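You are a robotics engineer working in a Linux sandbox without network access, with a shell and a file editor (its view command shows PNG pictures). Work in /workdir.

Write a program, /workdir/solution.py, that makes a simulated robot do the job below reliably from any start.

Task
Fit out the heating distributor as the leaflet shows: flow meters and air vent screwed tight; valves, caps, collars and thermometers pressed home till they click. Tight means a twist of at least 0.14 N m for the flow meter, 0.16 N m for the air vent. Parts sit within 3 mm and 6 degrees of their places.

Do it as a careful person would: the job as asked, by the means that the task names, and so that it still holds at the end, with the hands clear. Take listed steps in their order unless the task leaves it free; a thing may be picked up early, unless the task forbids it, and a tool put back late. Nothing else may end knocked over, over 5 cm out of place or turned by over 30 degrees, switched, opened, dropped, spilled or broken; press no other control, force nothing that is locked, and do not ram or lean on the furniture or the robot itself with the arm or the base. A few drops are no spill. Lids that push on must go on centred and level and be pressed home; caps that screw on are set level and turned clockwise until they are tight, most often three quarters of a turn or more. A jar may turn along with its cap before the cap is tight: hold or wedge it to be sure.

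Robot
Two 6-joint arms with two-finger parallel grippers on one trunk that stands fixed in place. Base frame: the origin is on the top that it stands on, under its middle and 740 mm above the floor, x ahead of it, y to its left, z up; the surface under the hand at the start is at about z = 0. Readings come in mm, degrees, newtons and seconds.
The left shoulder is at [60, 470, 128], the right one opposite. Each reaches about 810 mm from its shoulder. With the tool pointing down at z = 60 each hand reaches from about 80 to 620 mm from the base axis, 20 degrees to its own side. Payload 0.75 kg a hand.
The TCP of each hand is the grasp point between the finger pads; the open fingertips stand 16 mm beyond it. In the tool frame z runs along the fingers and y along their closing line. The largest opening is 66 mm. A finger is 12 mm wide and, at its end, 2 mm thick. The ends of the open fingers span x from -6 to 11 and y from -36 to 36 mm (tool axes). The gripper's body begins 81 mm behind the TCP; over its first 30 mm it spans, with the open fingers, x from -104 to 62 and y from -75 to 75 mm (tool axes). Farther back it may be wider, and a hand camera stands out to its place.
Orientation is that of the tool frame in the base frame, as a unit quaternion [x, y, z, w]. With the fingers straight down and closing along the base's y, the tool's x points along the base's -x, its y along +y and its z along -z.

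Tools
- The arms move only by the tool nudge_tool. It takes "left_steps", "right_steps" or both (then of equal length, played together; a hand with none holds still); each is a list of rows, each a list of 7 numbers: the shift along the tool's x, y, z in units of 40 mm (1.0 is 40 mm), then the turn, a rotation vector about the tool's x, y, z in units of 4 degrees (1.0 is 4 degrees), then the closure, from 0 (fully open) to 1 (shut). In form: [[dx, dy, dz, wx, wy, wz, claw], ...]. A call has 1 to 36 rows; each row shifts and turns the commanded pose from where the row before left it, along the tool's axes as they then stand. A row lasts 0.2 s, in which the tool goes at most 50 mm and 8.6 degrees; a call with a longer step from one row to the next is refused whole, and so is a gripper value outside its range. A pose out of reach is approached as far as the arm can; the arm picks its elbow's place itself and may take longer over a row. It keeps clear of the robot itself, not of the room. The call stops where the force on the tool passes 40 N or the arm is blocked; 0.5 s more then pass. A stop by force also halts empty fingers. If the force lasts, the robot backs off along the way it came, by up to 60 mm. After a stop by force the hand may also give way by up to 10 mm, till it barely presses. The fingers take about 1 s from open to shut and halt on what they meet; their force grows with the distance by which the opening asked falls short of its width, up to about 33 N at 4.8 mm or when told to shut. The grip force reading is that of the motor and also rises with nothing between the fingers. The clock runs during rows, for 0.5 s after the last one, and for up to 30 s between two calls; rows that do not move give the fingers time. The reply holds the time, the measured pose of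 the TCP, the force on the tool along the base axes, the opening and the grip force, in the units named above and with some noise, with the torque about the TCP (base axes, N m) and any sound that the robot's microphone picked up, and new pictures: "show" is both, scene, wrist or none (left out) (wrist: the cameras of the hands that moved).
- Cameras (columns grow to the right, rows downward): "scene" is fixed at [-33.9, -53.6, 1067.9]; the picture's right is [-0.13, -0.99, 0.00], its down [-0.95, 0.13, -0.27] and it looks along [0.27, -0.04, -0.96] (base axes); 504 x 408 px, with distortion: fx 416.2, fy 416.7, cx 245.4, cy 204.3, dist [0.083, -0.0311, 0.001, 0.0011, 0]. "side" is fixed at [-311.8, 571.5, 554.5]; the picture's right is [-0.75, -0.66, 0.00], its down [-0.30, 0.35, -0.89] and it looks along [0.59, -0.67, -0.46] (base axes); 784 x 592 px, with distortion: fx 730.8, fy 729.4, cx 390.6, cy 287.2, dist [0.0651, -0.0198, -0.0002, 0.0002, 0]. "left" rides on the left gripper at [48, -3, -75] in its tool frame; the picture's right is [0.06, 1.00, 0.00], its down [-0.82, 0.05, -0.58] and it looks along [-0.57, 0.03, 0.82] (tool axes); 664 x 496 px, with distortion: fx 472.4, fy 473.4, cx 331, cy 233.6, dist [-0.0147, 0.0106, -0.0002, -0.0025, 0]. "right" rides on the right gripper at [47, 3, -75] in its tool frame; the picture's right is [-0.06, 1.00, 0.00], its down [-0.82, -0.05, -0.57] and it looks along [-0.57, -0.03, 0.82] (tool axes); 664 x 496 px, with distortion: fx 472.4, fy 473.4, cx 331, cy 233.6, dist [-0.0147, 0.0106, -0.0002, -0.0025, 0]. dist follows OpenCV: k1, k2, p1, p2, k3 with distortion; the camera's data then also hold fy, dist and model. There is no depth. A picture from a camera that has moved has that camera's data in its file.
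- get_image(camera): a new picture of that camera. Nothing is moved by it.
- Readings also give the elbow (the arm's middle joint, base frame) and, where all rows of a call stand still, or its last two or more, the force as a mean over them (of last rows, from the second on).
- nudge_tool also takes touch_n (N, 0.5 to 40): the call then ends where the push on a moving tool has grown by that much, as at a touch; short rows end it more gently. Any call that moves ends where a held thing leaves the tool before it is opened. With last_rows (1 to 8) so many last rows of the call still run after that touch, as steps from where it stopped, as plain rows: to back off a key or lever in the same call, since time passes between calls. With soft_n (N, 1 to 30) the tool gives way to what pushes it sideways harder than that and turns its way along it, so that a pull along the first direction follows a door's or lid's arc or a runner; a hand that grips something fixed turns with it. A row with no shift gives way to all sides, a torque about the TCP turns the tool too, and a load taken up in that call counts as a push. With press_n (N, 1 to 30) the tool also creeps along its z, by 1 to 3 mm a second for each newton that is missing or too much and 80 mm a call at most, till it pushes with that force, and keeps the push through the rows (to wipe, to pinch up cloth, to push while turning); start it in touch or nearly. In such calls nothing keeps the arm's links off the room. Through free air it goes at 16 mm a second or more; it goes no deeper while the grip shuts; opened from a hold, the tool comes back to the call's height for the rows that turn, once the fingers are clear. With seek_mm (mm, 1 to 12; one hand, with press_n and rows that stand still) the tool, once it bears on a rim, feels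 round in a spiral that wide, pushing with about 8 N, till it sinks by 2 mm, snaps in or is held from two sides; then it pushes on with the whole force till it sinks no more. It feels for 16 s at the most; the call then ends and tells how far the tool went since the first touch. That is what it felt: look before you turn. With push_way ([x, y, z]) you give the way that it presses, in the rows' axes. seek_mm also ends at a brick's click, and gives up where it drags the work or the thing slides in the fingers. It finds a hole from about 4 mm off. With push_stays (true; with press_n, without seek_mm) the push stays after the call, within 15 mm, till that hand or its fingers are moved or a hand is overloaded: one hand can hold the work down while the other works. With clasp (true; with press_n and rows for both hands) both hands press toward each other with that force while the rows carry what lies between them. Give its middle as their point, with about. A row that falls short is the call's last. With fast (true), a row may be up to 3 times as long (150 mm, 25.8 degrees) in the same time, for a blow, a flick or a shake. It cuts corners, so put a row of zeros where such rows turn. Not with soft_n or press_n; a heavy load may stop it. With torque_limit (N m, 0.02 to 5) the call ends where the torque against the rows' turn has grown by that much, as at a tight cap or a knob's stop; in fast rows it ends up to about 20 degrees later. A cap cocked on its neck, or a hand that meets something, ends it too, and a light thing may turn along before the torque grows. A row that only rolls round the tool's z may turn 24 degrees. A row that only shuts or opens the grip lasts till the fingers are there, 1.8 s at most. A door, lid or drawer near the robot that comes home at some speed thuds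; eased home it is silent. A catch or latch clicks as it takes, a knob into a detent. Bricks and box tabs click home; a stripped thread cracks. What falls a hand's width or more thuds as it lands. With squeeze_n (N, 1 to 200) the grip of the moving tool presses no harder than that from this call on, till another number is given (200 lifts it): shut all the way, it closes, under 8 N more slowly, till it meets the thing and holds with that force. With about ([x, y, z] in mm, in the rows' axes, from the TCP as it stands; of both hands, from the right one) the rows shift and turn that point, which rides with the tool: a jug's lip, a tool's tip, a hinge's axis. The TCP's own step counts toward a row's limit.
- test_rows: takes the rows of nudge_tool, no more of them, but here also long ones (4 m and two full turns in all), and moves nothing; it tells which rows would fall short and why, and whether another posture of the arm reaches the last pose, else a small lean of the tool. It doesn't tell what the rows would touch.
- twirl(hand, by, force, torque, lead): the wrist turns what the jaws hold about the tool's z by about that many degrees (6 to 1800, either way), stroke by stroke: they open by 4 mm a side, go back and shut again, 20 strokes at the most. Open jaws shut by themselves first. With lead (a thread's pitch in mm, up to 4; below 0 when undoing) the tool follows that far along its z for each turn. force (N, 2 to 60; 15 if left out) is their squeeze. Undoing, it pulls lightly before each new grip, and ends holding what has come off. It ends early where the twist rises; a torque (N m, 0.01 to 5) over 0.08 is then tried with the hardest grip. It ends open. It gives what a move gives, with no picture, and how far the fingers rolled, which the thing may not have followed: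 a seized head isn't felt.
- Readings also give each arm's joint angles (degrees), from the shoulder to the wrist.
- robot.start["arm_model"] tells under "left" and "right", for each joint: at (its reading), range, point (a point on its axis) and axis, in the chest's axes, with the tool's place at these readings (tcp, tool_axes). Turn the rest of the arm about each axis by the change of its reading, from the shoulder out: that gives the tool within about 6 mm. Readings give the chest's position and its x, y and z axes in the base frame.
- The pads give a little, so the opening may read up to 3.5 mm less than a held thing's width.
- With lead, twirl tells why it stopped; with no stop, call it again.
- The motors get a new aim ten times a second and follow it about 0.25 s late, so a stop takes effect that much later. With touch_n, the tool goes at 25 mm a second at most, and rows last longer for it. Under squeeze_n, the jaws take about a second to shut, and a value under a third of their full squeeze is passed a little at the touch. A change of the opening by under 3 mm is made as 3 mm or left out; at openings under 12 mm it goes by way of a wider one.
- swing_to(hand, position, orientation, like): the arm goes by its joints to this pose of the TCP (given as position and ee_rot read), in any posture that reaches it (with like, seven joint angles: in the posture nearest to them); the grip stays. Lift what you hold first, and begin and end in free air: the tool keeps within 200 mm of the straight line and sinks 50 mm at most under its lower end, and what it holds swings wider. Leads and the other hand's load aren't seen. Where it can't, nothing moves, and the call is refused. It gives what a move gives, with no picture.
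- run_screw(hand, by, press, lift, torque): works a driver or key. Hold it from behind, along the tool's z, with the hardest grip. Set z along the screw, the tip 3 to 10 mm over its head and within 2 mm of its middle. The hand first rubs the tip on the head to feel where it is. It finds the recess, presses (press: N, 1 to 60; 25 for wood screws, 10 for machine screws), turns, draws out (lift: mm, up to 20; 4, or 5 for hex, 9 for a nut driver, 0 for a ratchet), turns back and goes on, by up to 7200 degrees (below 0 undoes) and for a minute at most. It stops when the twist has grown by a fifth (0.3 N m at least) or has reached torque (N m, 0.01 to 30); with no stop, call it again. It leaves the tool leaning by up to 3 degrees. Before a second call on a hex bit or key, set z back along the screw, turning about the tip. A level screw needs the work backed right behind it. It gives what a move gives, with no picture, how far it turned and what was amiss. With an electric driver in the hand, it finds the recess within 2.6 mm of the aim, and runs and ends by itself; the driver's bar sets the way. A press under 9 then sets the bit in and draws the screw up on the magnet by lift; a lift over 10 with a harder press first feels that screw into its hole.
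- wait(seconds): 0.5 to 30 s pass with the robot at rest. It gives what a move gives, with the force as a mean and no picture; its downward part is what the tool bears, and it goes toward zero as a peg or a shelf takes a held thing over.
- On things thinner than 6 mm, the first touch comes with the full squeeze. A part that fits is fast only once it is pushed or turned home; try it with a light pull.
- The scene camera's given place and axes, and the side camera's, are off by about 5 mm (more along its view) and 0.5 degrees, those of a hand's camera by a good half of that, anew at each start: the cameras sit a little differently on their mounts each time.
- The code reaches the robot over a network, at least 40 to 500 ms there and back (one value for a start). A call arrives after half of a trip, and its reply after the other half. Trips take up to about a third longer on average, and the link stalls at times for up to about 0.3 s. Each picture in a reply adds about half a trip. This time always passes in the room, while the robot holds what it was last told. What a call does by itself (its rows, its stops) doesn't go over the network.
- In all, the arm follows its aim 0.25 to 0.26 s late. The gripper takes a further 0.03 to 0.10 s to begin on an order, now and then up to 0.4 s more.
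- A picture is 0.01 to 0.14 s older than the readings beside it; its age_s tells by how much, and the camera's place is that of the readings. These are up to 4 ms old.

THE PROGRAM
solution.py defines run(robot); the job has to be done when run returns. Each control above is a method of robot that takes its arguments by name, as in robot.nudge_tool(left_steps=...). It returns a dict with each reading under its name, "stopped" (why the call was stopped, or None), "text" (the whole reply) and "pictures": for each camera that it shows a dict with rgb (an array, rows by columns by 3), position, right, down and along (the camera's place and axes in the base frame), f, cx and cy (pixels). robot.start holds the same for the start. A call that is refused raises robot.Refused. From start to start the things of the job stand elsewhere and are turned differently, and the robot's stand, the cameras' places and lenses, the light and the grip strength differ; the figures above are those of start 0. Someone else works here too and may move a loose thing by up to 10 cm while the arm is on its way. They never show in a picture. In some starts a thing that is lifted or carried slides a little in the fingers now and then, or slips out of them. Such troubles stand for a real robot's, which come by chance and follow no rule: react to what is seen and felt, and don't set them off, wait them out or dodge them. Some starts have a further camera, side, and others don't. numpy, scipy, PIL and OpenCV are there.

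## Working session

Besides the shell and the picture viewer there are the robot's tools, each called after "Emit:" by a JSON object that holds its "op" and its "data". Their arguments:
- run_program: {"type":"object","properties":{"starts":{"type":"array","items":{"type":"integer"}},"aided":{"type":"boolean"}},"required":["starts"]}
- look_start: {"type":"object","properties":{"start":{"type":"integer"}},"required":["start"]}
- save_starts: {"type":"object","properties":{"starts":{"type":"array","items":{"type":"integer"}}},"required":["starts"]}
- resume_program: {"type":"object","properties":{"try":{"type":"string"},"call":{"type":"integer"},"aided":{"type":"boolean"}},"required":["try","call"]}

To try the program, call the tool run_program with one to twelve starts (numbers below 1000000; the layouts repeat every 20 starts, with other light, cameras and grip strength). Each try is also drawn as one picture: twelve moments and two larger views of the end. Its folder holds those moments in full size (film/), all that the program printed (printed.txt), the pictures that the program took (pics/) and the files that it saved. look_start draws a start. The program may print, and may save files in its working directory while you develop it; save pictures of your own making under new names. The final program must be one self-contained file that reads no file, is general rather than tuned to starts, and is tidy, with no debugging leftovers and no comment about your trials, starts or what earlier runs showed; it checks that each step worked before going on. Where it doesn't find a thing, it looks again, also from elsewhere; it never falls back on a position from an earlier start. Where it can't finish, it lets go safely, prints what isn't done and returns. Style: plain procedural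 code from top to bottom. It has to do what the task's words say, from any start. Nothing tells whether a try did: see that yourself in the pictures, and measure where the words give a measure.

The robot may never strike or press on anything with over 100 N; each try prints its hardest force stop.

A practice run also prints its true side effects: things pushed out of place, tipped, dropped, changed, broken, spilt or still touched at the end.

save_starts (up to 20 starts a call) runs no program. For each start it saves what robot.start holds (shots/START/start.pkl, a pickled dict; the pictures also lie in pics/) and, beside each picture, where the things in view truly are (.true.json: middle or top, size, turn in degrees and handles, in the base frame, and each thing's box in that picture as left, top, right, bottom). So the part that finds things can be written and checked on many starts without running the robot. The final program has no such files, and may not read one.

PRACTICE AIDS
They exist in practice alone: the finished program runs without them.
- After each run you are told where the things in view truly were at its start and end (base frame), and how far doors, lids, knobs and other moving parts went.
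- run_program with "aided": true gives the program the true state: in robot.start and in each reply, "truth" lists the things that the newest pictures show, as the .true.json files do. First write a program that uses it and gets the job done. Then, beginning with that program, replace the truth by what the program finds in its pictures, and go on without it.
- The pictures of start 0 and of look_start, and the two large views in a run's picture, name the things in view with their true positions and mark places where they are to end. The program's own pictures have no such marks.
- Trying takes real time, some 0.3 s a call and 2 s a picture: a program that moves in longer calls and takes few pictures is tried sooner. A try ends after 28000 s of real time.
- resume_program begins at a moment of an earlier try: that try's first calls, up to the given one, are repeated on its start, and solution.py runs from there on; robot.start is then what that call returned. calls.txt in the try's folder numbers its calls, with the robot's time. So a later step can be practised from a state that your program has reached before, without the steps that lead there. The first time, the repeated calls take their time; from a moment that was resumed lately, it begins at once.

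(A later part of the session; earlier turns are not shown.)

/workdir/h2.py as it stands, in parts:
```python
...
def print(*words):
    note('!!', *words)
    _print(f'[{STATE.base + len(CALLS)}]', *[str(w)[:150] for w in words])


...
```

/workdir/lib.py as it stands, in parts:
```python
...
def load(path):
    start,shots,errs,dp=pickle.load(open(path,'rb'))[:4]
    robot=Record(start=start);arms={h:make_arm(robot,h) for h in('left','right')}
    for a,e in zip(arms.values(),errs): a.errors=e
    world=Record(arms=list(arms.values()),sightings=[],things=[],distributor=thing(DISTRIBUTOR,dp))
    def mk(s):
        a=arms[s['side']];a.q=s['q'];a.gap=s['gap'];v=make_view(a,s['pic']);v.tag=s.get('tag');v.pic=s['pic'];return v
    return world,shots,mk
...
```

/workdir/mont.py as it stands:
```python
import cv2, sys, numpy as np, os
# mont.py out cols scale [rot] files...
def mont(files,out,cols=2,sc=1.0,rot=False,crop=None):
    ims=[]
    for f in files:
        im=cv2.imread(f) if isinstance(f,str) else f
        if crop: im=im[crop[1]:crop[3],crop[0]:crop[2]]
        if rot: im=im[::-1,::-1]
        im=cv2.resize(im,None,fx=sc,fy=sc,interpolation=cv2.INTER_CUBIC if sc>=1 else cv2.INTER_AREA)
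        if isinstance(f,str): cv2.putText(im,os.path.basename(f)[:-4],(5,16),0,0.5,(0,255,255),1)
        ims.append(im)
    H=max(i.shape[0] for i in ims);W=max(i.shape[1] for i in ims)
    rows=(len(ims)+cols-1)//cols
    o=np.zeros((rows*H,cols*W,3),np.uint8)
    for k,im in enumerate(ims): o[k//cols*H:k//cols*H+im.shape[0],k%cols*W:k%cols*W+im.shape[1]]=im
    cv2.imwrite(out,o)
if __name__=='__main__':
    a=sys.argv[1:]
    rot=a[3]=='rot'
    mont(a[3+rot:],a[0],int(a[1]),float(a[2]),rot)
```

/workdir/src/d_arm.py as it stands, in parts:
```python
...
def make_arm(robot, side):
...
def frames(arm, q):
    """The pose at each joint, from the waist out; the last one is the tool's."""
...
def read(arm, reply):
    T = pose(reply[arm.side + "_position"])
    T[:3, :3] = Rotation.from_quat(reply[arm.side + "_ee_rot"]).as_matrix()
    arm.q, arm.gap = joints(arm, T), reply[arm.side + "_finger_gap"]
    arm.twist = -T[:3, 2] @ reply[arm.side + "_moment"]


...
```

```bash
cd /workdir; grep -v "sight_fingers\|sight_distributor\|calibrate misfit" runs/017_start0/trace.txt | cut -c1-200 | awk '/^\[3[4-9][0-9]/{exit} {print}' | grep -v "foot_of\|roll_by 2 "
```

```text
[21 143s]   calibrate_arms [284.4 -48.9 84.7 0.0 0.0 0.1]
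   [0.3 -0.4 0.7 -0.6 1.3 -2.6 0.0 -0.0 0.2 0.2 -0.0 1.6 1.4 0.7 0.7 -4.0 0.1 0.4 -0.0]
   [-1.4 -0.2 0.5 4.0 1.6 1.4 0.0 -0.1 0.1 0.1 0.0 -1.6 1.5 0.1 0.0 -3.6 0.0 -0.2 0.0]
[23 156s]   survey_tray right [324.5 -364.2 0.4]
      air vent         n [396.5 -441.8 34.7 95.6 0.4] q0.56 c0.84
      collar             [254.2 -363.9 9.8 -144.1 1.3] q0.69 c0.96
      collar             [241.1 -260.1 8.4 -79.7 2.0] q0.70 c0.79
      collar             [254.0 -442.1 9.4 -177.0 1.2] q0.61 c0.96
      collar             [464.2 -415.8 18.8 97.7 90.1] q0.57 c0.64
      flow meter         [305.0 -339.2 13.8 10.8 99.1] q0.53 c0.82
      flow meter         [323.7 -244.2 16.1 48.2 86.9] q0.55 c0.71
      flow meter       n [324.2 -442.1 35.4 157.5 1.8] q0.43 c0.94
      nest               [323.8 -364.0 10.1 -134.8 1.0] q0.52 c0.83
      nest               [324.4 -285.9 9.2 -173.2 1.9] q0.55 c0.50
      red thermometer  n [393.7 -286.1 23.2 53.5 1.1] q0.73 c0.85
[26 170s]   survey_tray left [331.2 265.0 -0.1]
      blue thermometer n [400.8 265.0 23.9 -10.8 1.2] q0.73 c0.87
      cap                [234.2 177.7 16.9 133.3 1.6] q0.54 c0.92
      cap                [290.9 278.9 16.8 145.2 0.9] q0.58 c0.87
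      cap                [261.7 342.3 16.0 138.4 1.1] q0.54 c0.89
      nest               [330.9 265.1 9.9 -169.4 1.4] q0.49 c0.79
      nest               [331.5 186.6 7.4 130.6 0.3] q0.60 c0.93
      valve insert       [319.2 229.2 14.1 -111.5 80.0] q0.64 c0.84
      valve insert     n [331.8 343.2 21.3 -22.3 0.5] q0.58 c0.55
      valve insert       [234.0 289.5 14.6 -160.2 81.0] q0.61 c0.76
[26 170s] ## mark 26 flow meter
[26 170s]   choose flow meter [305.0 -339.2 13.8 10.8 99.1] cost 0.0 right {'lean': 90, 'spin': 0, 'station': None, 'lift': 0, 'width': np.float64(26.8), 'gap': np.float64(40.8)} -> None
[28 180s]   refit flow meter [304.8 -339.5 14.5 10.7 98.2] q 0.52 c 0.88 true flow me [311.0, -340.0, 16.0] 99
[32 188s]   take gap 25.3 held [-10.8 0.0 8.9 179.9 90.1]
[32 188s]   plan_laying [384.4 -348.8 16.0 170.5 99.0]
[33 196s]   refit flow meter [385.5 -348.8 61.1 170.4 99.6] q 0.48 c 0.83 true flow me [392.0, -350.0, 61.0] 100
[33 196s]   sight_held [-10.7 0.0 6.8 179.4 89.5]
[34 199s]   relax from [395.4 -350.7 7.7] F [-2.7, -0.9, 2.0]
[38 211s] ## mark 38 flow meter
[38 211s]   choose flow meter [384.4 -348.8 16.0 170.5 99.0] cost 2.9 right {'lean': -45, 'spin': 180, 'station': None, 'lift': 0, 'width': np.float64(26.8), 'gap': np.float64(40.8)} -> (-56, 140)
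[39 218s]   refit flow meter [384.5 -349.4 14.4 170.5 99.5] q 0.56 c 0.79 true flow me [389.0, -350.0, 16.0] 99
[43 226s]   take gap 25.3 held [11.8 0.0 1.8 -0.2 134.6]
[45 236s]   refit flow meter [323.9 -103.9 144.3 155.1 2.2] q 0.44 c 0.87 true flow me [328.0, -105.0, 146.0] 2
[45 236s]   sight_held [11.2 0.1 0.0 0.4 136.0]
[45 236s]   refit distributor [284.4 -49.5 0.1] q 0.63 c 0.92 
[48 241s]   lower flow meter True foot [0.3 -0.4 78.2] rest 79.5 q [73.0 43.0 68.0 -44.0 88.0 -61.0] true flow me [329.0, -107.0, 111.0] 0
[48 241s]   relax from [327.5 -108.3 89.2] F [-3.3, -12.8, -1.6]
[51 246s] ## mark 51 flow meter
[51 246s]   free_rolls right (-150, 150)
[52 252s]   refit distributor [283.9 -49.3 0.1] q 0.54 c 0.87 
[52 252s]   refit flow meter [323.6 -105.3 109.2 58.3 0.2] q 0.55 c 0.83 true flow me [329.0, -107.0, 111.0] 0
[52 252s]   check_seat off [-0.4 -0.1 -1.3 -0.1 0.1]
[54 256s]   relax from [324.2 -105.0 92.6] F [2.1, 3.0, 4.6]
[57 267s]   roll_by 282 -> q [56.0 32.0 73.0 -4.0 73.0 132.0] at [324.0 -105.0 108.0] twist 0.07 gap 25.5
[61 280s]   roll_by 282 -> q [56.0 32.0 74.0 -4.0 72.0 131.0] at [323.9 -104.6 106.8] twist 0.08 gap 25.5
[65 294s]   roll_by 282 -> q [56.0 32.0 74.0 -4.0 72.0 131.0] at [323.9 -104.6 105.6] twist 0.07 gap 25.5
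[69 307s]    * None stopped in row 17 (right hand): the torque grew by the amount asked; the commanded pose is now the measured one
[69 307s]   roll_by 282 -> q [56.0 32.0 74.0 -4.0 72.0 80.0] at [322.7 -104.7 104.0] twist -0.29 gap 25.5
[74 315s] ## mark 74 flow meter
[74 315s]   choose flow meter [323.7 -244.2 16.1 48.2 86.9] cost 5.1 right {'lean': -105, 'spin': 192, 'station': 37, 'lift': 0, 'width': np.float64(15.0), 'gap': np.float64(29.0)} -> None
[75 322s]   refit flow meter [322.9 -245.3 18.0 48.5 88.0] q 0.59 c 0.62 true flow me [329.0, -247.0, 19.0] 87
[79 330s]   take gap 14.1 held [-3.1 0.0 9.0 0.1 74.8]
[79 330s]   plan_laying [279.1 -304.5 16.0 -83.0 99.0]
[81 342s]   refit flow meter [281.1 -304.4 60.6 -83.3 99.0] q 0.53 c 0.77 true flow me [287.0, -306.0, 61.0] 98
[81 342s]   sight_held [-3.0 -0.0 7.6 -0.2 75.1]
[82 345s]   relax from [280.3 -307.4 8.1] F [1.9, 0.7, 6.7]
[86 353s] ## mark 86 flow meter
[86 353s]   choose flow meter [279.1 -304.5 16.0 -83.0 99.0] cost 2.6 right {'lean': -45, 'spin': 180, 'station': None, 'lift': 0, 'width': np.float64(26.8), 'gap': np.float64(40.8)} -> (0, 150)
[87 359s]   refit flow meter [274.3 -303.2 15.6 -80.1 98.3] q 0.53 c 0.64 true flow me [281.0, -306.0, 16.0] 99
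[91 366s]   take gap 25.3 held [11.9 0.0 1.0 0.0 135.1]
[93 377s]   refit flow meter [325.9 -50.6 142.9 -61.5 0.5] q 0.47 c 0.91 true flow me [330.0, -52.0, 144.0] 0
[93 377s]   sight_held [11.3 -0.1 0.4 0.4 135.2]
[93 377s]   refit distributor [284.4 -49.1 0.2] q 0.52 c 0.98 
[96 383s]   lower flow meter True foot [0.5 -0.5 78.5] rest 79.5 q [76.0 49.0 58.0 -47.0 87.0 -69.0] true flow me [329.0, -51.0, 111.0] 0
[96 383s]   relax from [327.9 -51.5 89.8] F [5.7, 21.9, -1.0]
[99 387s] ## mark 99 flow meter
[99 387s]   free_rolls right (-90, 20)
[100 392s]   refit distributor [284.3 -49.0 0.1] q 0.58 c 0.80 
[100 392s]   refit flow meter [324.1 -48.8 109.1 -85.9 0.0] q 0.52 c 0.89 true flow me [329.0, -51.0, 111.0] 0
[100 392s]   check_seat off [-0.3 0.2 -1.4 0.0 0.0]
[102 397s]   relax from [325.8 -49.6 89.4] F [2.3, 5.1, 5.5]
[105 402s]   roll_by 92 -> q [59.0 42.0 58.0 -4.0 79.0 1.0] at [323.4 -50.7 106.1] twist 0.08 gap 25.5
[109 410s]   roll_by 92 -> q [59.0 42.0 58.0 -4.0 79.0 1.0] at [323.9 -49.9 106.3] twist 0.05 gap 25.3
[113 418s]   roll_by 92 -> q [59.0 42.0 58.0 -4.0 79.0 2.0] at [324.0 -49.8 106.5] twist 0.07 gap 25.3
[117 427s]   roll_by 92 -> q [59.0 42.0 58.0 -4.0 79.0 2.0] at [324.0 -49.7 106.5] twist 0.06 gap 25.3
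[121 435s]   roll_by 92 -> q [59.0 42.0 58.0 -4.0 79.0 2.0] at [323.5 -50.0 106.1] twist 0.07 gap 25.5
[125 443s]   roll_by 92 -> q [59.0 42.0 58.0 -4.0 79.0 2.0] at [323.6 -50.1 105.8] twist 0.07 gap 25.5
[129 451s]   roll_by 92 -> q [59.0 42.0 59.0 -4.0 78.0 1.0] at [324.0 -49.6 105.3] twist 0.07 gap 25.5
[133 460s]   roll_by 92 -> q [59.0 42.0 59.0 -4.0 78.0 2.0] at [323.6 -50.2 104.9] twist 0.07 gap 25.3
[137 468s]   roll_by 92 -> q [59.0 42.0 59.0 -4.0 78.0 2.0] at [323.8 -49.8 104.6] twist 0.11 gap 25.5
[141 476s]   roll_by 92 -> q [59.0 42.0 59.0 -4.0 78.0 2.0] at [323.6 -50.0 104.3] twist 0.04 gap 25.5
[145 485s]   roll_by 92 -> q [59.0 42.0 59.0 -4.0 78.0 2.0] at [323.8 -49.7 103.6] twist 0.03 gap 25.5
[149 493s]    * None stopped in row 7 (right hand): the torque grew by the amount asked; the commanded pose is now the measured one
[149 493s]   roll_by 92 -> q [59.0 42.0 59.0 -4.0 78.0 -11.0] at [324.2 -50.1 103.1] twist -0.25 gap 25.5
[157 505s] ## mark 157 flow meter
[157 505s]   choose flow meter [324.2 -442.1 35.4 157.5 1.8] cost 0.2 right {'lean': 10, 'spin': 0, 'station': None, 'lift': 0, 'width': np.float64(26.8), 'gap': np.float64(40.8)} -> (56, 60)
[159 515s]   refit flow meter [323.6 -442.1 35.2 168.5 2.8] q 0.41 c 0.92 true flow me [330.0, -443.0, 37.0] 0
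[163 522s]   take gap 25.5 held [2.4 0.0 -1.7 -179.2 169.9]
[165 532s]   refit flow meter [326.9 7.2 141.4 66.2 1.1] q 0.45 c 0.87 true flow me [331.0, 5.0, 143.0] 0
[165 532s]   sight_held [1.1 -0.0 -3.7 -179.0 169.0]
[165 532s]   refit distributor [284.8 -49.4 0.2] q 0.59 c 0.73 
[167 536s]   lower flow meter True foot [0.0 0.3 78.5] rest 79.5 q [63.0 45.0 54.0 -4.0 69.0 0.0] true flow me [329.0, 5.0, 111.0] 0
[167 536s]   relax from [327.2 11.3 89.3] F [8.3, 15.4, 7.1]
[170 541s] ## mark 170 flow meter
[170 541s]   free_rolls left (-20, 140)
[173 558s]   refit distributor [284.4 -48.8 0.1] q 0.57 c 0.84 
[173 558s]   refit flow meter [324.4 7.3 108.6 152.7 2.5] q 0.51 c 0.98 true flow me [330.0, 5.0, 111.0] 0
[173 558s]   check_seat off [0.1 0.0 -1.9 -1.1 -2.2]
[175 562s]   relax from [324.2 7.5 91.5] F [13.5, -22.3, 2.3]
[178 568s]   roll_by 142 -> q [-61.0 50.0 43.0 1.0 85.0 122.0] at [324.5 7.3 109.8] twist 0.03 gap 25.3
[182 576s]   roll_by 142 -> q [-61.0 50.0 43.0 1.0 85.0 122.0] at [323.6 7.2 107.9] twist 0.06 gap 25.5
[186 585s]   roll_by 142 -> q [-61.0 50.0 43.0 1.0 85.0 121.0] at [323.5 7.2 108.0] twist 0.06 gap 25.5
[190 593s]   roll_by 142 -> q [-61.0 50.0 44.0 1.0 84.0 122.0] at [323.9 7.2 106.4] twist 0.05 gap 25.3
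[194 601s]   roll_by 142 -> q [-61.0 50.0 44.0 1.0 84.0 122.0] at [323.8 7.2 106.0] twist 0.06 gap 25.5
[198 610s]   roll_by 142 -> q [-61.0 50.0 44.0 1.0 84.0 121.0] at [323.6 7.4 104.7] twist 0.05 gap 25.5
[202 618s]   roll_by 142 -> q [-61.0 50.0 44.0 1.0 84.0 122.0] at [323.5 7.4 103.5] twist 0.09 gap 25.3
[206 626s]   roll_by 142 -> q [-61.0 50.0 44.0 1.0 84.0 121.0] at [323.3 7.1 103.6] twist 0.04 gap 25.3
[210 634s]    * None stopped in row 8 (left hand): the torque grew by the amount asked; the commanded pose is now the measured one
[210 634s]   roll_by 142 -> q [-61.0 50.0 44.0 1.0 84.0 67.0] at [323.3 6.5 103.3] twist -0.22 gap 25.5
[213 639s] ## mark 213 air vent
[213 639s]   choose air vent [396.5 -441.8 34.7 95.6 0.4] cost 0.3 right {'lean': -15, 'spin': 120, 'station': None, 'lift': 0, 'width': np.float64(29.8), 'gap': np.float64(43.8)} -> (-112, 50)
[216 655s]   refit air vent [393.6 -442.3 36.5 126.4 0.5] q 0.64 c 0.92 true air ven [400.0, -443.0, 37.0] 0
[220 663s]   take gap 28.9 held [1.9 0.0 15.8 -0.3 165.0]
[221 669s]   refit air vent [324.5 -161.9 141.6 11.6 0.9] q 0.58 c 0.84 true air ven [330.0, -163.0, 141.0] 1
[221 669s]   sight_held [2.2 0.2 13.7 -5.5 165.4]
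[221 669s]   refit distributor [283.6 -49.1 0.6] q 0.59 c 0.65 
[224 675s]   lower air vent True foot [-0.4 -0.4 78.3] rest 78.5 q [52.0 34.0 69.0 -5.0 90.0 -2.0] true air ven [330.0, -163.0, 109.0] 0
[224 675s]   relax from [325.6 -160.2 105.1] F [3.8, 4.5, 12.1]
[227 680s] ## mark 227 air vent
[227 680s]   free_rolls right (-150, 150)
[228 687s]   refit distributor [284.2 -49.3 0.2] q 0.53 c 0.83 
[228 687s]   refit air vent [324.2 -161.2 108.4 6.7 0.5] q 0.57 c 0.84 true air ven [330.0, -163.0, 109.0] 0
[228 687s]   check_seat off [-0.4 -0.1 -0.6 -0.1 0.5]
[230 691s]   relax from [325.2 -160.8 107.8] F [1.4, 2.4, 5.7]
[233 700s]   roll_by 282 -> q [51.0 24.0 83.0 -4.0 71.0 131.0] at [324.8 -160.0 123.6] twist 0.05 gap 28.9
[237 714s]   roll_by 282 -> q [51.0 23.0 84.0 -4.0 71.0 131.0] at [324.6 -159.8 122.7] twist 0.04 gap 28.7
[241 728s]   roll_by 282 -> q [51.0 23.0 84.0 -4.0 71.0 131.0] at [324.7 -160.4 122.0] twist 0.06 gap 28.9
[245 740s]    * None stopped in row 18 (right hand): the torque grew by the amount asked; the commanded pose is now the measured one
[245 740s]   roll_by 282 -> q [51.0 23.0 84.0 -4.0 71.0 83.0] at [324.2 -160.6 121.0] twist -0.27 gap 28.9
[250 749s] ## mark 250 collar
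[250 749s]   choose collar [254.2 -363.9 9.8 -144.1 1.3] cost 0.0 right {'lean': 0, 'spin': 30, 'station': None, 'lift': 0, 'width': np.float64(33.8), 'gap': np.float64(47.8)} -> (-56, 50)
[251 757s]   refit collar [253.4 -363.8 9.9 -135.9 1.5] q 0.65 c 0.94 true locking [259.0, -365.0, 10.0] 0
[255 764s]   take gap 32.3 held [4.1 0.0 12.2 -153.0 179.9]
[256 770s]   refit collar [324.3 -103.9 169.9 -38.6 0.3] q 0.65 c 0.82 true locking [330.0, -105.0, 170.0] 0
[256 770s]   sight_held [4.8 -0.0 11.8 -142.8 179.5]
[256 770s]   refit distributor [284.4 -49.3 0.4] q 0.56 c 0.97 
[264 786s]   lower collar True foot [-0.6 -0.2 91.3] rest 92 q [56.0 33.0 73.0 -4.0 73.0 3.0] true locking [330.0, -107.0, 98.0] 1
[264 786s]   relax from [327.4 -101.5 92.2] F [4.7, 5.2, 8.1]
[267 791s] ## mark 267 collar
[268 793s]   refit distributor [284.6 -49.4 0.3] q 0.53 c 0.79 
[268 793s]   refit collar [325.0 -105.1 97.2 -26.0 0.6] q 0.69 c 0.84 true locking [330.0, -107.0, 98.0] 0
[268 793s]   check_seat off [0.1 0.1 -0.8 0.3 0.5]
[270 798s]    * snap 
[270 798s]   relax from [326.3 -100.8 102.6] F [0.9, 1.9, 16.1]
[272 802s] ## mark 272 collar
[272 802s]   choose collar [254.0 -442.1 9.4 -177.0 1.2] cost 0.0 right {'lean': 5, 'spin': 15, 'station': None, 'lift': 0, 'width': np.float64(33.8), 'gap': np.float64(47.8)} -> (0, 60)
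[273 810s]   refit collar [253.2 -441.7 10.0 -166.6 0.6] q 0.68 c 0.96 true locking [259.0, -443.0, 10.0] 0
[277 818s]   take gap 33.1 held [3.8 0.0 13.5 -179.3 174.7]
[278 825s]   refit collar [325.8 -50.6 168.8 140.2 1.5] q 0.58 c 0.75 true locking [331.0, -52.0, 169.0] 1
[278 825s]   sight_held [3.5 0.0 12.2 168.8 174.6]
[278 825s]   refit distributor [284.8 -49.4 0.4] q 0.58 c 0.78 
[286 841s]   lower collar True foot [0.1 -0.1 91.3] rest 92 q [59.0 38.0 64.0 -3.0 71.0 -7.0] true locking [330.0, -51.0, 98.0] 1
[286 841s]   relax from [326.6 -45.7 92.9] F [1.9, 4.1, 6.1]
[289 845s] ## mark 289 collar
[290 850s]   refit distributor [284.5 -49.6 0.4] q 0.53 c 0.70 
[290 850s]   refit collar [325.0 -49.4 97.1 -163.0 0.5] q 0.65 c 0.93 true locking [330.0, -51.0, 98.0] 0
[290 850s]   check_seat off [0.4 -0.1 -0.9 0.1 -0.5]
[293 856s]    * snap 
[293 856s]   relax from [329.2 -49.7 102.6] F [1.0, 0.6, 18.6]
[295 860s] ## mark 295 collar
[295 860s]   choose collar [241.1 -260.1 8.4 -79.7 2.0] cost 0.9 right {'lean': 15, 'spin': 105, 'station': None, 'lift': 0, 'width': np.float64(33.8), 'gap': np.float64(47.8)} -> (56, 60)
[296 869s]   refit collar [240.7 -260.1 9.2 -101.0 1.4] q 0.67 c 0.96 true locking [247.0, -262.0, 10.0] 0
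[300 877s]   take gap 32.1 held [5.7 0.0 14.6 -179.0 164.8]
[301 882s]   refit collar [326.9 3.1 166.5 109.4 0.4] q 0.51 c 0.55 true locking [331.0, 1.0, 167.0] 1
[301 882s]   sight_held [6.1 -0.1 13.9 -179.8 165.0]
[301 882s]   refit distributor [285.3 -49.5 0.5] q 0.54 c 0.45 
[309 899s]   lower collar True foot [-0.2 0.2 91.0] rest 92 q [62.0 41.0 59.0 -4.0 63.0 -1.0] true locking [329.0, 5.0, 98.0] 1
[309 899s]   relax from [327.7 12.9 95.6] F [-3.1, -4.4, 3.4]
[312 904s] ## mark 312 collar
[316 923s]   refit distributor [284.8 -48.8 0.4] q 0.60 c 0.73 
[316 923s]   refit collar [324.6 7.3 97.3 -88.3 1.0] q 0.66 c 0.81 true locking [330.0, 5.0, 98.0] 0
[316 923s]   check_seat off [0.1 -0.1 -0.7 1.0 0.1]
[323 937s]   relax from [327.4 11.8 103.5] F [-5.3, 8.1, 10.2]
[325 941s]   advance raised Setback('the collar did not click')
[325 941s] !! Setback: the collar did not click
[325 941s]   relax from [327.9 9.4 146.3] F [-10.8, 21.0, -6.8]
[332 970s]   survey_tray right [323.8 -364.0 -0.2]
      collar             [464.2 -415.8 18.8 97.7 90.1] q0.57 c0.64
      nest               [323.8 -364.0 10.1 -134.8 1.0] q0.52 c0.83
      nest               [324.4 -285.9 9.2 -173.2 1.9] q0.55 c0.50
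      nest               [323.6 -442.1 10.0 0.0 0.0] q0.00 c0.00
      nest               [393.6 -442.3 10.0 0.0 0.0] q0.00 c0.00
      red thermometer  n [393.7 -286.1 23.2 53.5 1.1] q0.73 c0.85
[332 970s] ## mark 332 collar
[335 984s]   refit distributor [284.7 -49.2 0.3] q 0.60 c 0.85 
[335 984s]   refit collar [324.3 7.4 97.4 -103.3 0.3] q 0.64 c 0.83 true locking [329.0, 6.0, 98.0] 0
[335 984s]   check_seat off [-0.0 0.3 -0.6 0.3 -0.1]
```

```bash
cd /workdir; ls -l --time-style=full-iso runs/017_start*/{solution.py,printed.txt,trace.txt} | cut -c30-; grep -v "sight_fingers\|sight_distributor\|calibrate misfit" runs/017_start1/trace.txt | cut -c1-200 | awk '/^\[26[0-9]/{exit} {print}' | grep -v "foot_of"
```

```text
8 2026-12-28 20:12:33.911159409 +0000 runs/017_start0/printed.txt
6 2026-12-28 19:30:02.362179343 +0000 runs/017_start0/solution.py
9 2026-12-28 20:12:33.913381148 +0000 runs/017_start0/trace.txt
4 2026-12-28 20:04:25.396760606 +0000 runs/017_start1/printed.txt
6 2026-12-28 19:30:03.204456182 +0000 runs/017_start1/solution.py
8 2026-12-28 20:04:25.400845476 +0000 runs/017_start1/trace.txt
[21 133s]   calibrate_arms [305.7 37.5 84.7 0.0 0.0 1.5]
   [1.2 -0.9 0.2 -1.9 2.0 1.6 0.0 0.0 0.3 -0.1 0.0 1.9 0.9 1.2 0.3 -4.8 0.2 0.1 -0.0]
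   [0.2 -0.4 -0.3 2.8 -1.8 1.4 0.0 0.0 0.3 -0.1 -0.0 -1.9 1.5 0.9 2.2 -1.9 -0.2 -0.0 0.0]
[23 146s]   survey_tray right [332.9 -260.8 1.3]
      air vent         n [406.7 -337.1 35.7 179.5 0.8] q0.55 c0.76
      collar             [246.9 -246.8 9.4 -118.6 1.0] q0.58 c0.95
      collar             [264.5 -339.2 8.8 -133.1 1.1] q0.60 c0.97
      flow meter         [314.5 -168.9 14.9 39.3 99.2] q0.54 c0.78
      flow meter         [367.3 -264.1 14.7 -61.5 97.9] q0.48 c0.63
      flow meter       n [333.4 -339.1 34.9 178.0 1.4] q0.46 c0.92
      nest               [332.2 -261.0 9.6 -167.8 1.6] q0.50 c0.75
      nest               [331.8 -181.2 6.0 -169.2 1.0] q0.38 c0.75
      red thermometer  n [400.4 -182.6 24.4 43.4 1.3] q0.66 c0.81
[26 157s]   survey_tray left [326.0 360.4 1.6]
      blue thermometer n [395.6 362.6 24.5 -71.1 0.7] q0.70 c0.80
      cap                [269.1 272.3 16.3 21.2 0.3] q0.57 c0.83
      cap                [275.2 331.1 16.2 70.6 0.4] q0.54 c0.81
      nest               [323.7 438.6 8.3 -147.3 1.3] q0.35 c0.56
      nest               [327.9 282.4 10.4 118.6 0.6] q0.52 c0.89
      nest               [326.9 360.0 6.7 169.4 0.6] q0.49 c0.75
      valve insert       [355.4 312.2 12.8 5.4 79.4] q0.61 c0.71
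      valve insert       [335.1 249.0 14.4 -85.5 76.8] q0.59 c0.65
      valve insert     n [325.5 437.2 19.7 -141.8 0.2] q0.62 c0.84
[26 157s] ## mark 26 flow meter
[26 157s]   choose flow meter [367.3 -264.1 14.7 -61.5 97.9] cost 2.0 right {'lean': -105, 'spin': 180, 'station': 37, 'lift': 0, 'width': np.float64(15.0), 'gap': np.float64(29.0)} -> None
[28 169s]   refit flow meter [367.1 -264.3 17.0 -61.2 99.3] q 0.55 c 0.60 true flow me [364.0, -269.0, 16.0] 99
[32 176s]   take gap 14.0 held [-1.6 0.0 7.1 0.0 75.1]
[32 176s]   plan_laying [273.6 -292.1 16.0 159.8 99.0]
[33 184s]   refit flow meter [274.0 -292.8 62.5 159.7 97.1] q 0.59 c 0.82 true flow me [271.0, -296.0, 61.0] 97
[33 184s]   sight_held [-1.9 -0.0 4.8 0.0 77.2]
[34 187s]   relax from [272.5 -290.9 6.0] F [1.5, -0.1, 7.0]
[38 194s] ## mark 38 flow meter
[38 194s]   choose flow meter [273.6 -292.1 16.0 159.8 99.0] cost 2.7 right {'lean': -45, 'spin': 180, 'station': None, 'lift': 0, 'width': np.float64(26.8), 'gap': np.float64(40.8)} -> (-56, 160)
[39 199s]   refit flow meter [276.2 -293.6 17.1 160.2 99.6] q 0.53 c 0.56 true flow me [272.0, -295.0, 16.0] 99
[43 205s]   take gap 25.5 held [12.6 0.0 1.9 0.3 135.3]
[45 214s]   refit flow meter [344.0 -16.7 137.8 -134.9 1.1] q 0.45 c 0.91 true flow me [346.0, -21.0, 139.0] 1
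[45 214s]   sight_held [10.7 0.3 2.1 2.4 136.1]
[45 214s]   refit distributor [305.9 37.8 1.6] q 0.61 c 0.55 
[48 219s]   lower flow meter True foot [0.2 -0.5 78.5] rest 79.5 q [74.0 51.0 54.0 -48.0 84.0 -80.0] true flow me [349.0, -22.0, 111.0] 0
[48 219s]   relax from [350.0 -18.6 91.3] F [-7.4, -18.7, 2.5]
[51 223s] ## mark 51 flow meter
[51 223s]   free_rolls right (-150, 150)
[52 228s]   refit distributor [305.7 38.3 1.5] q 0.51 c 0.82 
[52 228s]   refit flow meter [346.9 -16.6 110.0 150.7 0.3] q 0.51 c 0.88 true flow me [349.0, -22.0, 111.0] 0
[52 228s]   check_seat off [-0.3 -0.1 -0.5 -0.2 -0.3]
[54 231s]   relax from [346.9 -15.9 88.5] F [2.5, 3.5, 5.5]
[57 238s]   roll_by 282 -> q [58.0 52.0 41.0 -3.0 89.0 131.0] at [347.3 -16.7 103.7] twist 0.07 gap 25.2
[61 248s]   roll_by 281 -> q [58.0 52.0 41.0 -3.0 89.0 131.0] at [347.2 -15.9 103.5] twist 0.09 gap 25.5
[65 260s]   roll_by 282 -> q [58.0 52.0 42.0 -3.0 88.0 131.0] at [347.3 -16.2 102.1] twist 0.16 gap 25.2
[69 267s]    * None stopped in row 2 (right hand): the torque grew by the amount asked; the commanded pose is now the measured one
[69 267s]   roll_by 281 -> q [58.0 52.0 42.0 -3.0 88.0 -147.0] at [347.9 -16.5 101.4] twist -0.25 gap 26.6
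[70 268s]   roll_by 2 -> q [58.0 52.0 42.0 -3.0 88.0 -147.0] at [347.8 -16.6 101.4] twist 0.38 gap 26.6
[72 271s] ## mark 72 flow meter
[72 271s]   choose flow meter [314.5 -168.9 14.9 39.3 99.2] cost 2.4 right {'lean': 120, 'spin': 0, 'station': None, 'lift': 0, 'width': np.float64(26.8), 'gap': np.float64(40.8)} -> None
[74 280s]   refit flow meter [315.2 -169.1 16.3 39.5 98.8] q 0.50 c 0.78 true flow me [313.0, -173.0, 16.0] 99
[78 286s]   take gap 26.3 held [-7.8 0.0 20.6 179.5 59.8]
[78 286s]   plan_laying [271.6 -202.1 16.0 -158.3 99.0]
[80 296s]   refit flow meter [272.5 -203.6 57.8 -153.2 102.2] q 0.33 c 0.66 true flow me [272.0, -208.0, 58.0] 99
[80 296s]   sight_held [-8.7 0.8 22.1 173.6 57.0]
[81 299s]   relax from [279.9 -199.4 17.8] F [2.2, 3.2, 5.8]
[85 308s] ## mark 85 flow meter
[85 308s]   choose flow meter [271.6 -202.1 16.0 -158.3 99.0] cost 3.0 right {'lean': -45, 'spin': 180, 'station': None, 'lift': 0, 'width': np.float64(26.8), 'gap': np.float64(40.8)} -> (0, 180)
[86 315s]   refit flow meter [274.1 -204.9 16.1 -156.4 100.3] q 0.53 c 0.79 true flow me [269.0, -207.0, 16.0] 99
[90 320s]   take gap 25.2 held [10.4 0.0 2.5 0.4 135.1]
[92 330s]   refit flow meter [344.3 38.6 142.8 -157.1 1.6] q 0.44 c 0.87 true flow me [347.0, 34.0, 145.0] 2
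[92 330s]   sight_held [9.6 0.1 1.7 1.2 136.4]
[92 330s]   refit distributor [306.0 37.8 1.6] q 0.59 c 0.86 
[95 335s]   lower flow meter True foot [0.5 0.1 77.7] rest 79.5 q [75.0 51.0 53.0 -49.0 71.0 -94.0] true flow me [349.0, 34.0, 111.0] 0
[95 335s]   relax from [349.9 38.9 91.0] F [-4.9, -7.0, 4.7]
[98 339s] ## mark 98 flow meter
[98 339s]   free_rolls left (-80, 140)
[101 357s]   refit distributor [305.5 36.4 1.7] q 0.44 c 0.56 
[101 357s]   refit flow meter [345.7 37.8 109.1 3.8 0.2] q 0.48 c 0.65 true flow me [349.0, 34.0, 111.0] 0
[101 357s]   check_seat off [0.3 0.2 -1.4 -0.0 0.2]
[103 360s]   relax from [344.8 36.8 92.8] F [2.6, -3.2, 5.8]
[106 365s]   roll_by 202 -> q [-58.0 47.0 50.0 2.0 81.0 122.0] at [347.3 37.8 108.1] twist 0.07 gap 25.2
[110 374s]   roll_by 202 -> q [-58.0 47.0 50.0 2.0 82.0 122.0] at [345.6 37.8 108.4] twist 0.07 gap 25.2
[114 382s]   roll_by 202 -> q [-58.0 47.0 50.0 2.0 81.0 122.0] at [345.4 37.5 107.2] twist 0.06 gap 25.2
[118 391s]   roll_by 202 -> q [-58.0 47.0 50.0 2.0 81.0 122.0] at [346.5 37.7 106.4] twist 0.07 gap 25.2
[122 399s]   roll_by 202 -> q [-58.0 47.0 50.0 2.0 81.0 121.0] at [346.3 37.7 105.7] twist 0.10 gap 25.5
[126 406s]    * None stopped in row 9 (left hand): the torque grew by the amount asked; the commanded pose is now the measured one
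[126 406s]   roll_by 201 -> q [-58.0 47.0 50.0 2.0 81.0 22.0] at [345.6 38.0 105.7] twist -0.26 gap 25.5
[127 407s]   roll_by 2 -> q [-58.0 47.0 50.0 2.0 81.0 22.0] at [345.5 38.0 105.7] twist 0.22 gap 25.5
[128 408s]   roll_by 2 -> q [-58.0 47.0 50.0 2.0 81.0 24.0] at [345.5 38.0 105.7] twist 0.28 gap 25.5
[129 409s]   roll_by 2 -> q [-58.0 47.0 50.0 2.0 81.0 27.0] at [345.5 38.0 105.7] twist 0.33 gap 25.5
[131 412s] ## mark 131 flow meter
[131 412s]   choose flow meter [333.4 -339.1 34.9 178.0 1.4] cost 1.4 right {'lean': 35, 'spin': 345, 'station': None, 'lift': 0, 'width': np.float64(26.8), 'gap': np.float64(40.8)} -> (56, 80)
[133 425s]   refit flow meter [335.0 -336.1 34.0 173.7 1.8] q 0.45 c 0.86 true flow me [331.0, -340.0, 37.0] 0
[137 430s]   take gap 25.5 held [-1.8 0.0 1.0 -179.9 144.8]
[138 437s]   refit flow meter [344.9 93.2 144.9 63.8 2.6] q 0.38 c 0.83 true flow me [349.0, 87.0, 144.0] 0
[138 437s]   sight_held [-5.7 -0.3 -2.8 -178.3 142.8]
[138 437s]   refit distributor [305.7 38.0 1.5] q 0.63 c 0.73 
[139 443s]   refit flow meter [346.0 94.4 143.0 54.6 0.7] q 0.40 c 0.84 true flow me [349.0, 89.0, 142.0] 2
[139 443s]   sight_held [-5.7 -0.1 -3.0 -179.5 142.4]
[139 443s]   refit distributor [305.7 37.9 1.8] q 0.52 c 0.79 
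[142 447s]   lower flow meter True foot [0.2 -0.2 80.0] rest 79.5 q [72.0 56.0 43.0 -36.0 63.0 60.0] true flow me [348.0, 90.0, 111.0] 0
[142 447s]   relax from [351.2 97.8 91.6] F [-0.6, 6.9, 8.5]
[145 451s] ## mark 145 flow meter
[145 451s]   free_rolls left (-20, 140)
[148 470s]   refit distributor [305.5 36.7 1.5] q 0.55 c 0.70 
[148 470s]   refit flow meter [344.3 93.5 109.7 -76.8 0.2] q 0.53 c 0.97 true flow me [348.0, 90.0, 111.0] 0
[148 470s]   check_seat off [0.3 -0.1 -0.8 0.2 0.0]
[150 473s]   relax from [344.8 94.3 91.8] F [2.8, -2.1, 4.9]
[153 477s]   roll_by 142 -> q [-54.0 37.0 66.0 2.0 75.0 122.0] at [343.8 93.8 107.9] twist 0.06 gap 25.5
[157 484s]   roll_by 142 -> q [-54.0 37.0 67.0 2.0 75.0 121.0] at [343.6 93.5 107.3] twist 0.08 gap 25.5
[161 492s]   roll_by 142 -> q [-54.0 37.0 67.0 2.0 75.0 121.0] at [343.7 93.9 106.9] twist 0.08 gap 25.2
[165 499s]   roll_by 142 -> q [-54.0 37.0 67.0 2.0 75.0 121.0] at [343.9 93.7 106.6] twist 0.08 gap 25.5
[169 506s]   roll_by 142 -> q [-54.0 37.0 67.0 2.0 74.0 122.0] at [343.3 93.6 106.1] twist 0.08 gap 25.5
[173 513s]   roll_by 142 -> q [-54.0 37.0 67.0 2.0 74.0 122.0] at [343.6 94.0 105.6] twist 0.03 gap 25.2
[177 520s]   roll_by 142 -> q [-54.0 37.0 67.0 2.0 74.0 122.0] at [342.8 93.6 105.0] twist 0.03 gap 25.5
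[181 526s]    * None stopped in row 8 (left hand): the torque grew by the amount asked; the commanded pose is now the measured one
[181 526s]   roll_by 142 -> q [-54.0 37.0 67.0 2.0 74.0 74.0] at [343.8 93.1 104.5] twist -0.28 gap 25.5
[182 527s]   roll_by 2 -> q [-54.0 37.0 67.0 2.0 74.0 74.0] at [343.9 93.1 104.5] twist 0.18 gap 25.5
[183 528s]   roll_by 2 -> q [-54.0 37.0 67.0 2.0 74.0 76.0] at [343.8 93.1 104.6] twist 0.32 gap 25.5
[185 531s] ## mark 185 air vent
[185 531s]   choose air vent [406.7 -337.1 35.7 179.5 0.8] cost 0.3 right {'lean': -5, 'spin': 150, 'station': None, 'lift': 0, 'width': np.float64(29.8), 'gap': np.float64(43.8)} -> (-112, 120)
[188 547s]   refit air vent [404.3 -334.2 37.4 37.0 0.1] q 0.45 c 0.79 true air ven [401.0, -340.0, 37.0] 0
[192 553s]   take gap 28.6 held [3.2 0.0 15.3 -1.2 175.1]
[193 559s]   refit air vent [346.3 -75.1 143.7 -137.6 0.5] q 0.55 c 0.75 true air ven [347.0, -80.0, 142.0] 0
[193 559s]   sight_held [4.3 -0.1 12.2 2.7 175.3]
[193 559s]   refit distributor [306.1 37.4 1.4] q 0.57 c 0.78 
[196 563s]   lower air vent True foot [-0.2 0.5 79.3] rest 78.5 q [56.0 42.0 56.0 -7.0 86.0 -67.0] true air ven [350.0, -78.0, 109.0] 0
[196 563s]   relax from [346.5 -70.1 104.8] F [12.0, 19.0, 3.5]
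[199 567s] ## mark 199 air vent
[199 567s]   free_rolls right (-150, 150)
[200 572s]   refit distributor [305.8 38.0 1.3] q 0.41 c 0.78 
[200 572s]   refit air vent [347.4 -73.2 108.6 -6.2 1.5] q 0.43 c 0.80 true air ven [350.0, -78.0, 109.0] 0
[200 572s]   check_seat off [-1.0 -0.2 -0.4 0.2 1.5]
[202 575s]   relax from [347.4 -73.1 108.3] F [2.5, 4.0, 5.4]
[205 582s]   roll_by 282 -> q [54.0 40.0 59.0 -3.0 84.0 132.0] at [348.0 -74.4 123.2] twist 0.05 gap 28.8
[209 592s]   roll_by 282 -> q [54.0 40.0 59.0 -3.0 83.0 132.0] at [347.6 -73.2 122.8] twist 0.06 gap 28.6
[213 601s]   roll_by 282 -> q [54.0 40.0 59.0 -3.0 83.0 131.0] at [347.7 -72.8 121.9] twist 0.08 gap 28.8
[217 612s]   roll_by 282 -> q [54.0 40.0 59.0 -3.0 83.0 131.0] at [347.8 -72.5 121.5] twist 0.22 gap 28.6
[221 618s]    * None stopped in row 3 (right hand): the torque grew by the amount asked; the commanded pose is now the measured one
[221 618s]   roll_by 282 -> q [54.0 40.0 59.0 -3.0 83.0 -141.0] at [348.5 -73.7 121.6] twist -0.30 gap 28.8
[222 619s]   roll_by 2 -> q [54.0 40.0 59.0 -3.0 83.0 -140.0] at [348.5 -73.7 121.5] twist 0.26 gap 28.8
[223 620s]   roll_by 2 -> q [54.0 40.0 59.0 -3.0 83.0 -138.0] at [348.5 -73.7 121.5] twist 0.32 gap 28.8
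[224 621s]   roll_by 2 -> q [54.0 40.0 59.0 -3.0 83.0 -136.0] at [348.5 -73.7 121.5] twist 0.34 gap 28.8
[226 625s] ## mark 226 collar
[226 625s]   choose collar [246.9 -246.8 9.4 -118.6 1.0] cost 0.2 right {'lean': 15, 'spin': 15, 'station': None, 'lift': 0, 'width': np.float64(33.8), 'gap': np.float64(47.8)} -> (-56, 60)
[228 635s]   refit collar [249.4 -244.0 9.9 -137.4 1.4] q 0.67 c 0.96 true locking [246.0, -246.0, 10.0] 0
[232 641s]   take gap 32.5 held [4.8 0.0 13.3 179.7 164.9]
[233 647s]   refit collar [346.2 -18.2 167.6 84.2 1.5] q 0.49 c 0.48 true locking [348.0, -23.0, 167.0] 0
[233 647s]   sight_held [5.0 0.0 12.3 179.2 164.0]
[233 647s]   refit distributor [305.7 37.9 1.6] q 0.47 c 0.68 
[242 661s]   lower collar True foot [0.5 -0.1 92.7] rest 92 q [57.0 39.0 63.0 -1.0 64.0 -6.0] true locking [349.0, -22.0, 98.0] 1
[242 661s]   relax from [350.6 -11.7 95.5] F [-0.8, 0.6, 14.1]
[245 665s] ## mark 245 collar
[246 672s]   refit distributor [305.2 37.3 1.3] q 0.52 c 0.73 
[246 672s]   refit collar [346.3 -17.8 98.4 52.7 1.4] q 0.64 c 0.93 true locking [349.0, -23.0, 98.0] 0
[246 672s]   check_seat off [-0.2 0.0 0.4 -1.1 0.9]
[253 684s]    * None stopped in row 4 (right hand): the force on the tool passed its limit at 40 N (the readings are from after the stop); the commande
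[253 684s]   relax from [351.4 -22.4 104.8] F [-4.0, -4.7, -3.3]
[255 686s]   advance raised Setback('the collar did not click')
[255 686s] !! Setback: the collar did not click
[255 686s]   relax from [348.4 -21.9 144.0] F [-13.7, -22.7, -8.6]
```

```bash
cd /workdir; cat > t14.py <<'E'
from lib import *
run,a,b=sys.argv[1],int(sys.argv[2]),int(sys.argv[3])
C=pickle.load(open(f'runs/{run}/calls.pkl','rb'));start=pickle.load(open(f'runs/{run}/log.pkl','rb'))[0]
arms={s:make_arm(Record(start=start),s) for s in('left','right')}
for k in range(a,b):
    c=C[k-1];side='left' if 'left_steps' in c['args'] else 'right';arm=arms[side];read(arm,c['reply']);aim=c['aims'][side=='right']
    print(k,side[0],len(c['args'][side+'_steps']),'t',c['reply']['time_s'],'q',np.degrees(arm.q),'aim-q',np.degrees(aim-arm.q),'d',(frames(arm,aim)[-1]-frames(arm,arm.q)[-1])[:3,3],'F',c['reply'][side+'_contact_force'],[l for l in c['reply']['text'].split('\n') if not l.startswith(('left','right','chest','time'))])
E
python3 t14.py 017_start0 316 326;python3 t14.py 017_start0 290 296; python3 t14.py 017_start1 246 256
```

```text
316 l 1 t 922.9 q [-60.72  50.43  32.11   0.08  96.40 -102.81] aim-q [  0.50  -1.97  -0.94   0.26  -0.06   0.33] d [  5.40   1.74  23.45] F [3.8, -9.7, 0.4] []
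317 l 8 t 925.9 q [-60.18  50.34  39.86   0.36  88.35 -102.27] aim-q [  0.15  -2.99   0.49   0.30  -0.35   0.11] d [  1.70   1.92  25.56] F [12.2, -21.8, 4.2] []
318 l 5 t 927.8 q [-60.09  49.55  41.76   0.38  86.66 -102.09] aim-q [  0.06  -1.35  -0.02   0.28   0.23  -0.07] d [  1.00   1.35  12.82] F [4.3, -8.7, 2.8] []
319 l 5 t 929.7 q [-60.14  49.37  42.10   0.48  86.36 -102.14] aim-q [  0.11  -0.63  -0.16   0.19   0.52  -0.02] d [  0.86   1.86   6.77] F [8.6, -18.0, 12.2] []
320 l 5 t 931.6 q [-60.17  49.34  42.14   0.49  86.47 -102.18] aim-q [  0.15  -0.13  -0.03   0.17   0.42   0.02] d [  1.03   2.14   1.30] F [-7.3, 13.3, 0.8] []
321 l 5 t 933.5 q [-60.22  49.40  42.05   0.64  86.71 -102.23] aim-q [  0.19   0.22   0.20   0.02   0.19   0.07] d [  0.93   2.17  -3.19] F [0.8, -1.3, 10.9] []
322 l 5 t 935.4 q [-60.21  49.29  42.27   0.62  86.49 -102.08] aim-q [  0.19   0.67   0.11   0.04   0.41  -0.08] d [  0.66   2.64  -6.90] F [-6.5, 10.2, 6.9] []
323 l 5 t 937.4 q [-60.13  49.13  42.54   0.49  86.29 -102.09] aim-q [  0.10   1.17  -0.04   0.18   0.61  -0.07] d [  0.18   2.74 -10.82] F [-5.3, 8.1, 10.2] []
324 l 2 t 938.7 q [-60.17  49.13  42.47   0.61  86.33 -102.04] aim-q [  0.05  -1.25  -0.39  -0.11  -0.04  -0.05] d [  0.82  -1.32  13.82] F [0.9, -2.6, 1.8] []
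325 l 6 t 940.8 q [-60.25  51.03  30.95   0.57  96.42 -102.16] aim-q [  0.05  -0.22  -0.97  -0.01   0.50  -0.20] d [  0.71  -0.42   7.18] F [-10.8, 21.0, -6.8] []
290 r 16 t 849.5 q [ 58.84  41.17  48.33  -4.28  89.11  55.75] aim-q [ -0.03  -0.10  -0.11   0.05  -0.16   0.09] d [  0.51   0.73   1.50] F [-4.5, -8.3, -0.8] []
291 r 8 t 852.6 q [ 58.82  41.74  54.31  -4.19  82.38  56.11] aim-q [  0.20  -0.10   0.69   0.28  -0.74   0.06] d [ -2.43   1.29  -2.72] F [2.5, 3.9, 6.3] []
292 r 5 t 854.5 q [ 58.80  41.56  55.86  -3.96  80.62  56.06] aim-q [  0.22   1.00   0.31   0.06  -0.02   0.12] d [ -2.55  -0.10 -10.43] F [5.5, 9.9, 19.7] []
293 r 5 t 856.4 q [ 58.76  41.31  56.46  -3.90  80.18  56.03] aim-q [  0.27   1.76  -0.10   0.01   0.42   0.15] d [ -2.80  -0.07 -14.99] F [1.0, 0.6, 18.6] ['heard: snap']
294 r 2 t 857.7 q [ 58.74  41.25  56.52  -3.84  80.08  56.00] aim-q [  0.02  -1.11  -0.51  -0.07   0.10   0.03] d [  1.01   1.53  12.54] F [9.1, 16.2, 7.8] []
295 r 6 t 859.8 q [ 58.66  40.63  48.61  -3.91  88.79  55.92] aim-q [  0.36   0.53  -1.66  -0.21   0.77   0.25] d [ -0.37   4.11   4.13] F [-10.5, -20.1, -8.4] []
246 r 30 t 671.8 q [ 57.25  50.96  31.64  -2.69  99.64 115.83] aim-q [ -0.12  -1.55  -1.32   0.11   0.38  -0.14] d [  1.15   0.48  21.02] F [15.1, 21.9, 7.2] []
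247 r 8 t 674.3 q [ 56.90  51.29  39.27  -2.80  92.02 115.85] aim-q [  0.11  -0.65   0.70  -0.10  -0.55   0.17] d [ -0.75  -0.03   2.33] F [2.2, 3.3, 8.4] []
248 r 5 t 675.9 q [ 56.87  50.14  41.32  -2.74  90.09 115.98] aim-q [  0.14   1.32   0.05  -0.16   0.24   0.05] d [ -1.39  -0.73 -12.33] F [1.7, -0.5, 15.4] []
249 r 5 t 677.5 q [ 56.91  50.00  41.56  -2.84  89.87 116.03] aim-q [  0.10   1.98  -0.01  -0.05   0.46  -0.01] d [ -1.82  -1.50 -18.16] F [3.2, 2.1, 20.9] []
250 r 5 t 679.1 q [ 56.91  49.98  41.61  -2.84  89.85 116.03] aim-q [  0.10   2.47   0.12  -0.05   0.47  -0.01] d [ -2.30  -2.12 -23.24] F [6.4, 7.5, 27.3] []
251 r 5 t 680.6 q [ 56.87  49.99  41.57  -2.73  89.88 115.98] aim-q [  0.14   2.86   0.29  -0.16   0.44   0.04] d [ -2.74  -2.78 -27.68] F [-1.2, -3.1, 24.2] []
252 r 5 t 682.2 q [ 56.83  49.95  41.64  -2.73  89.85 115.95] aim-q [  0.18   3.23   0.34  -0.15   0.47   0.07] d [ -3.32  -3.04 -31.29] F [0.1, -1.6, 27.1] []
253 r 5 t 683.6 q [ 56.92  50.03  41.54  -2.85  89.86 115.94] aim-q [  0.09   3.48   0.55  -0.03   0.45   0.08] d [ -3.52  -4.13 -34.70] F [-4.0, -4.7, -3.3] ['stops so far: 1, the hardest at 40 N', 'stopped in row 4 (right hand): the force on the tool passed its limit at 40 N (the readings are from after the stop); the commanded pose is now the measured one']
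254 r 2 t 684.6 q [ 56.93  50.02  41.54  -2.96  89.86 115.95] aim-q [ -0.00  -1.23  -0.45   0.11   0.00  -0.01] d [  0.62   1.59  13.71] F [-4.4, -5.3, -2.6] ['stops so far: 1, the hardest at 40 N']
255 r 6 t 686.4 q [ 57.16  51.44  31.53  -2.70  99.40 115.90] aim-q [  0.19   0.19  -2.16   0.00   1.11   0.02] d [ -0.35   2.83   9.29] F [-13.7, -22.7, -8.6] ['stops so far: 1, the hardest at 40 N']
```

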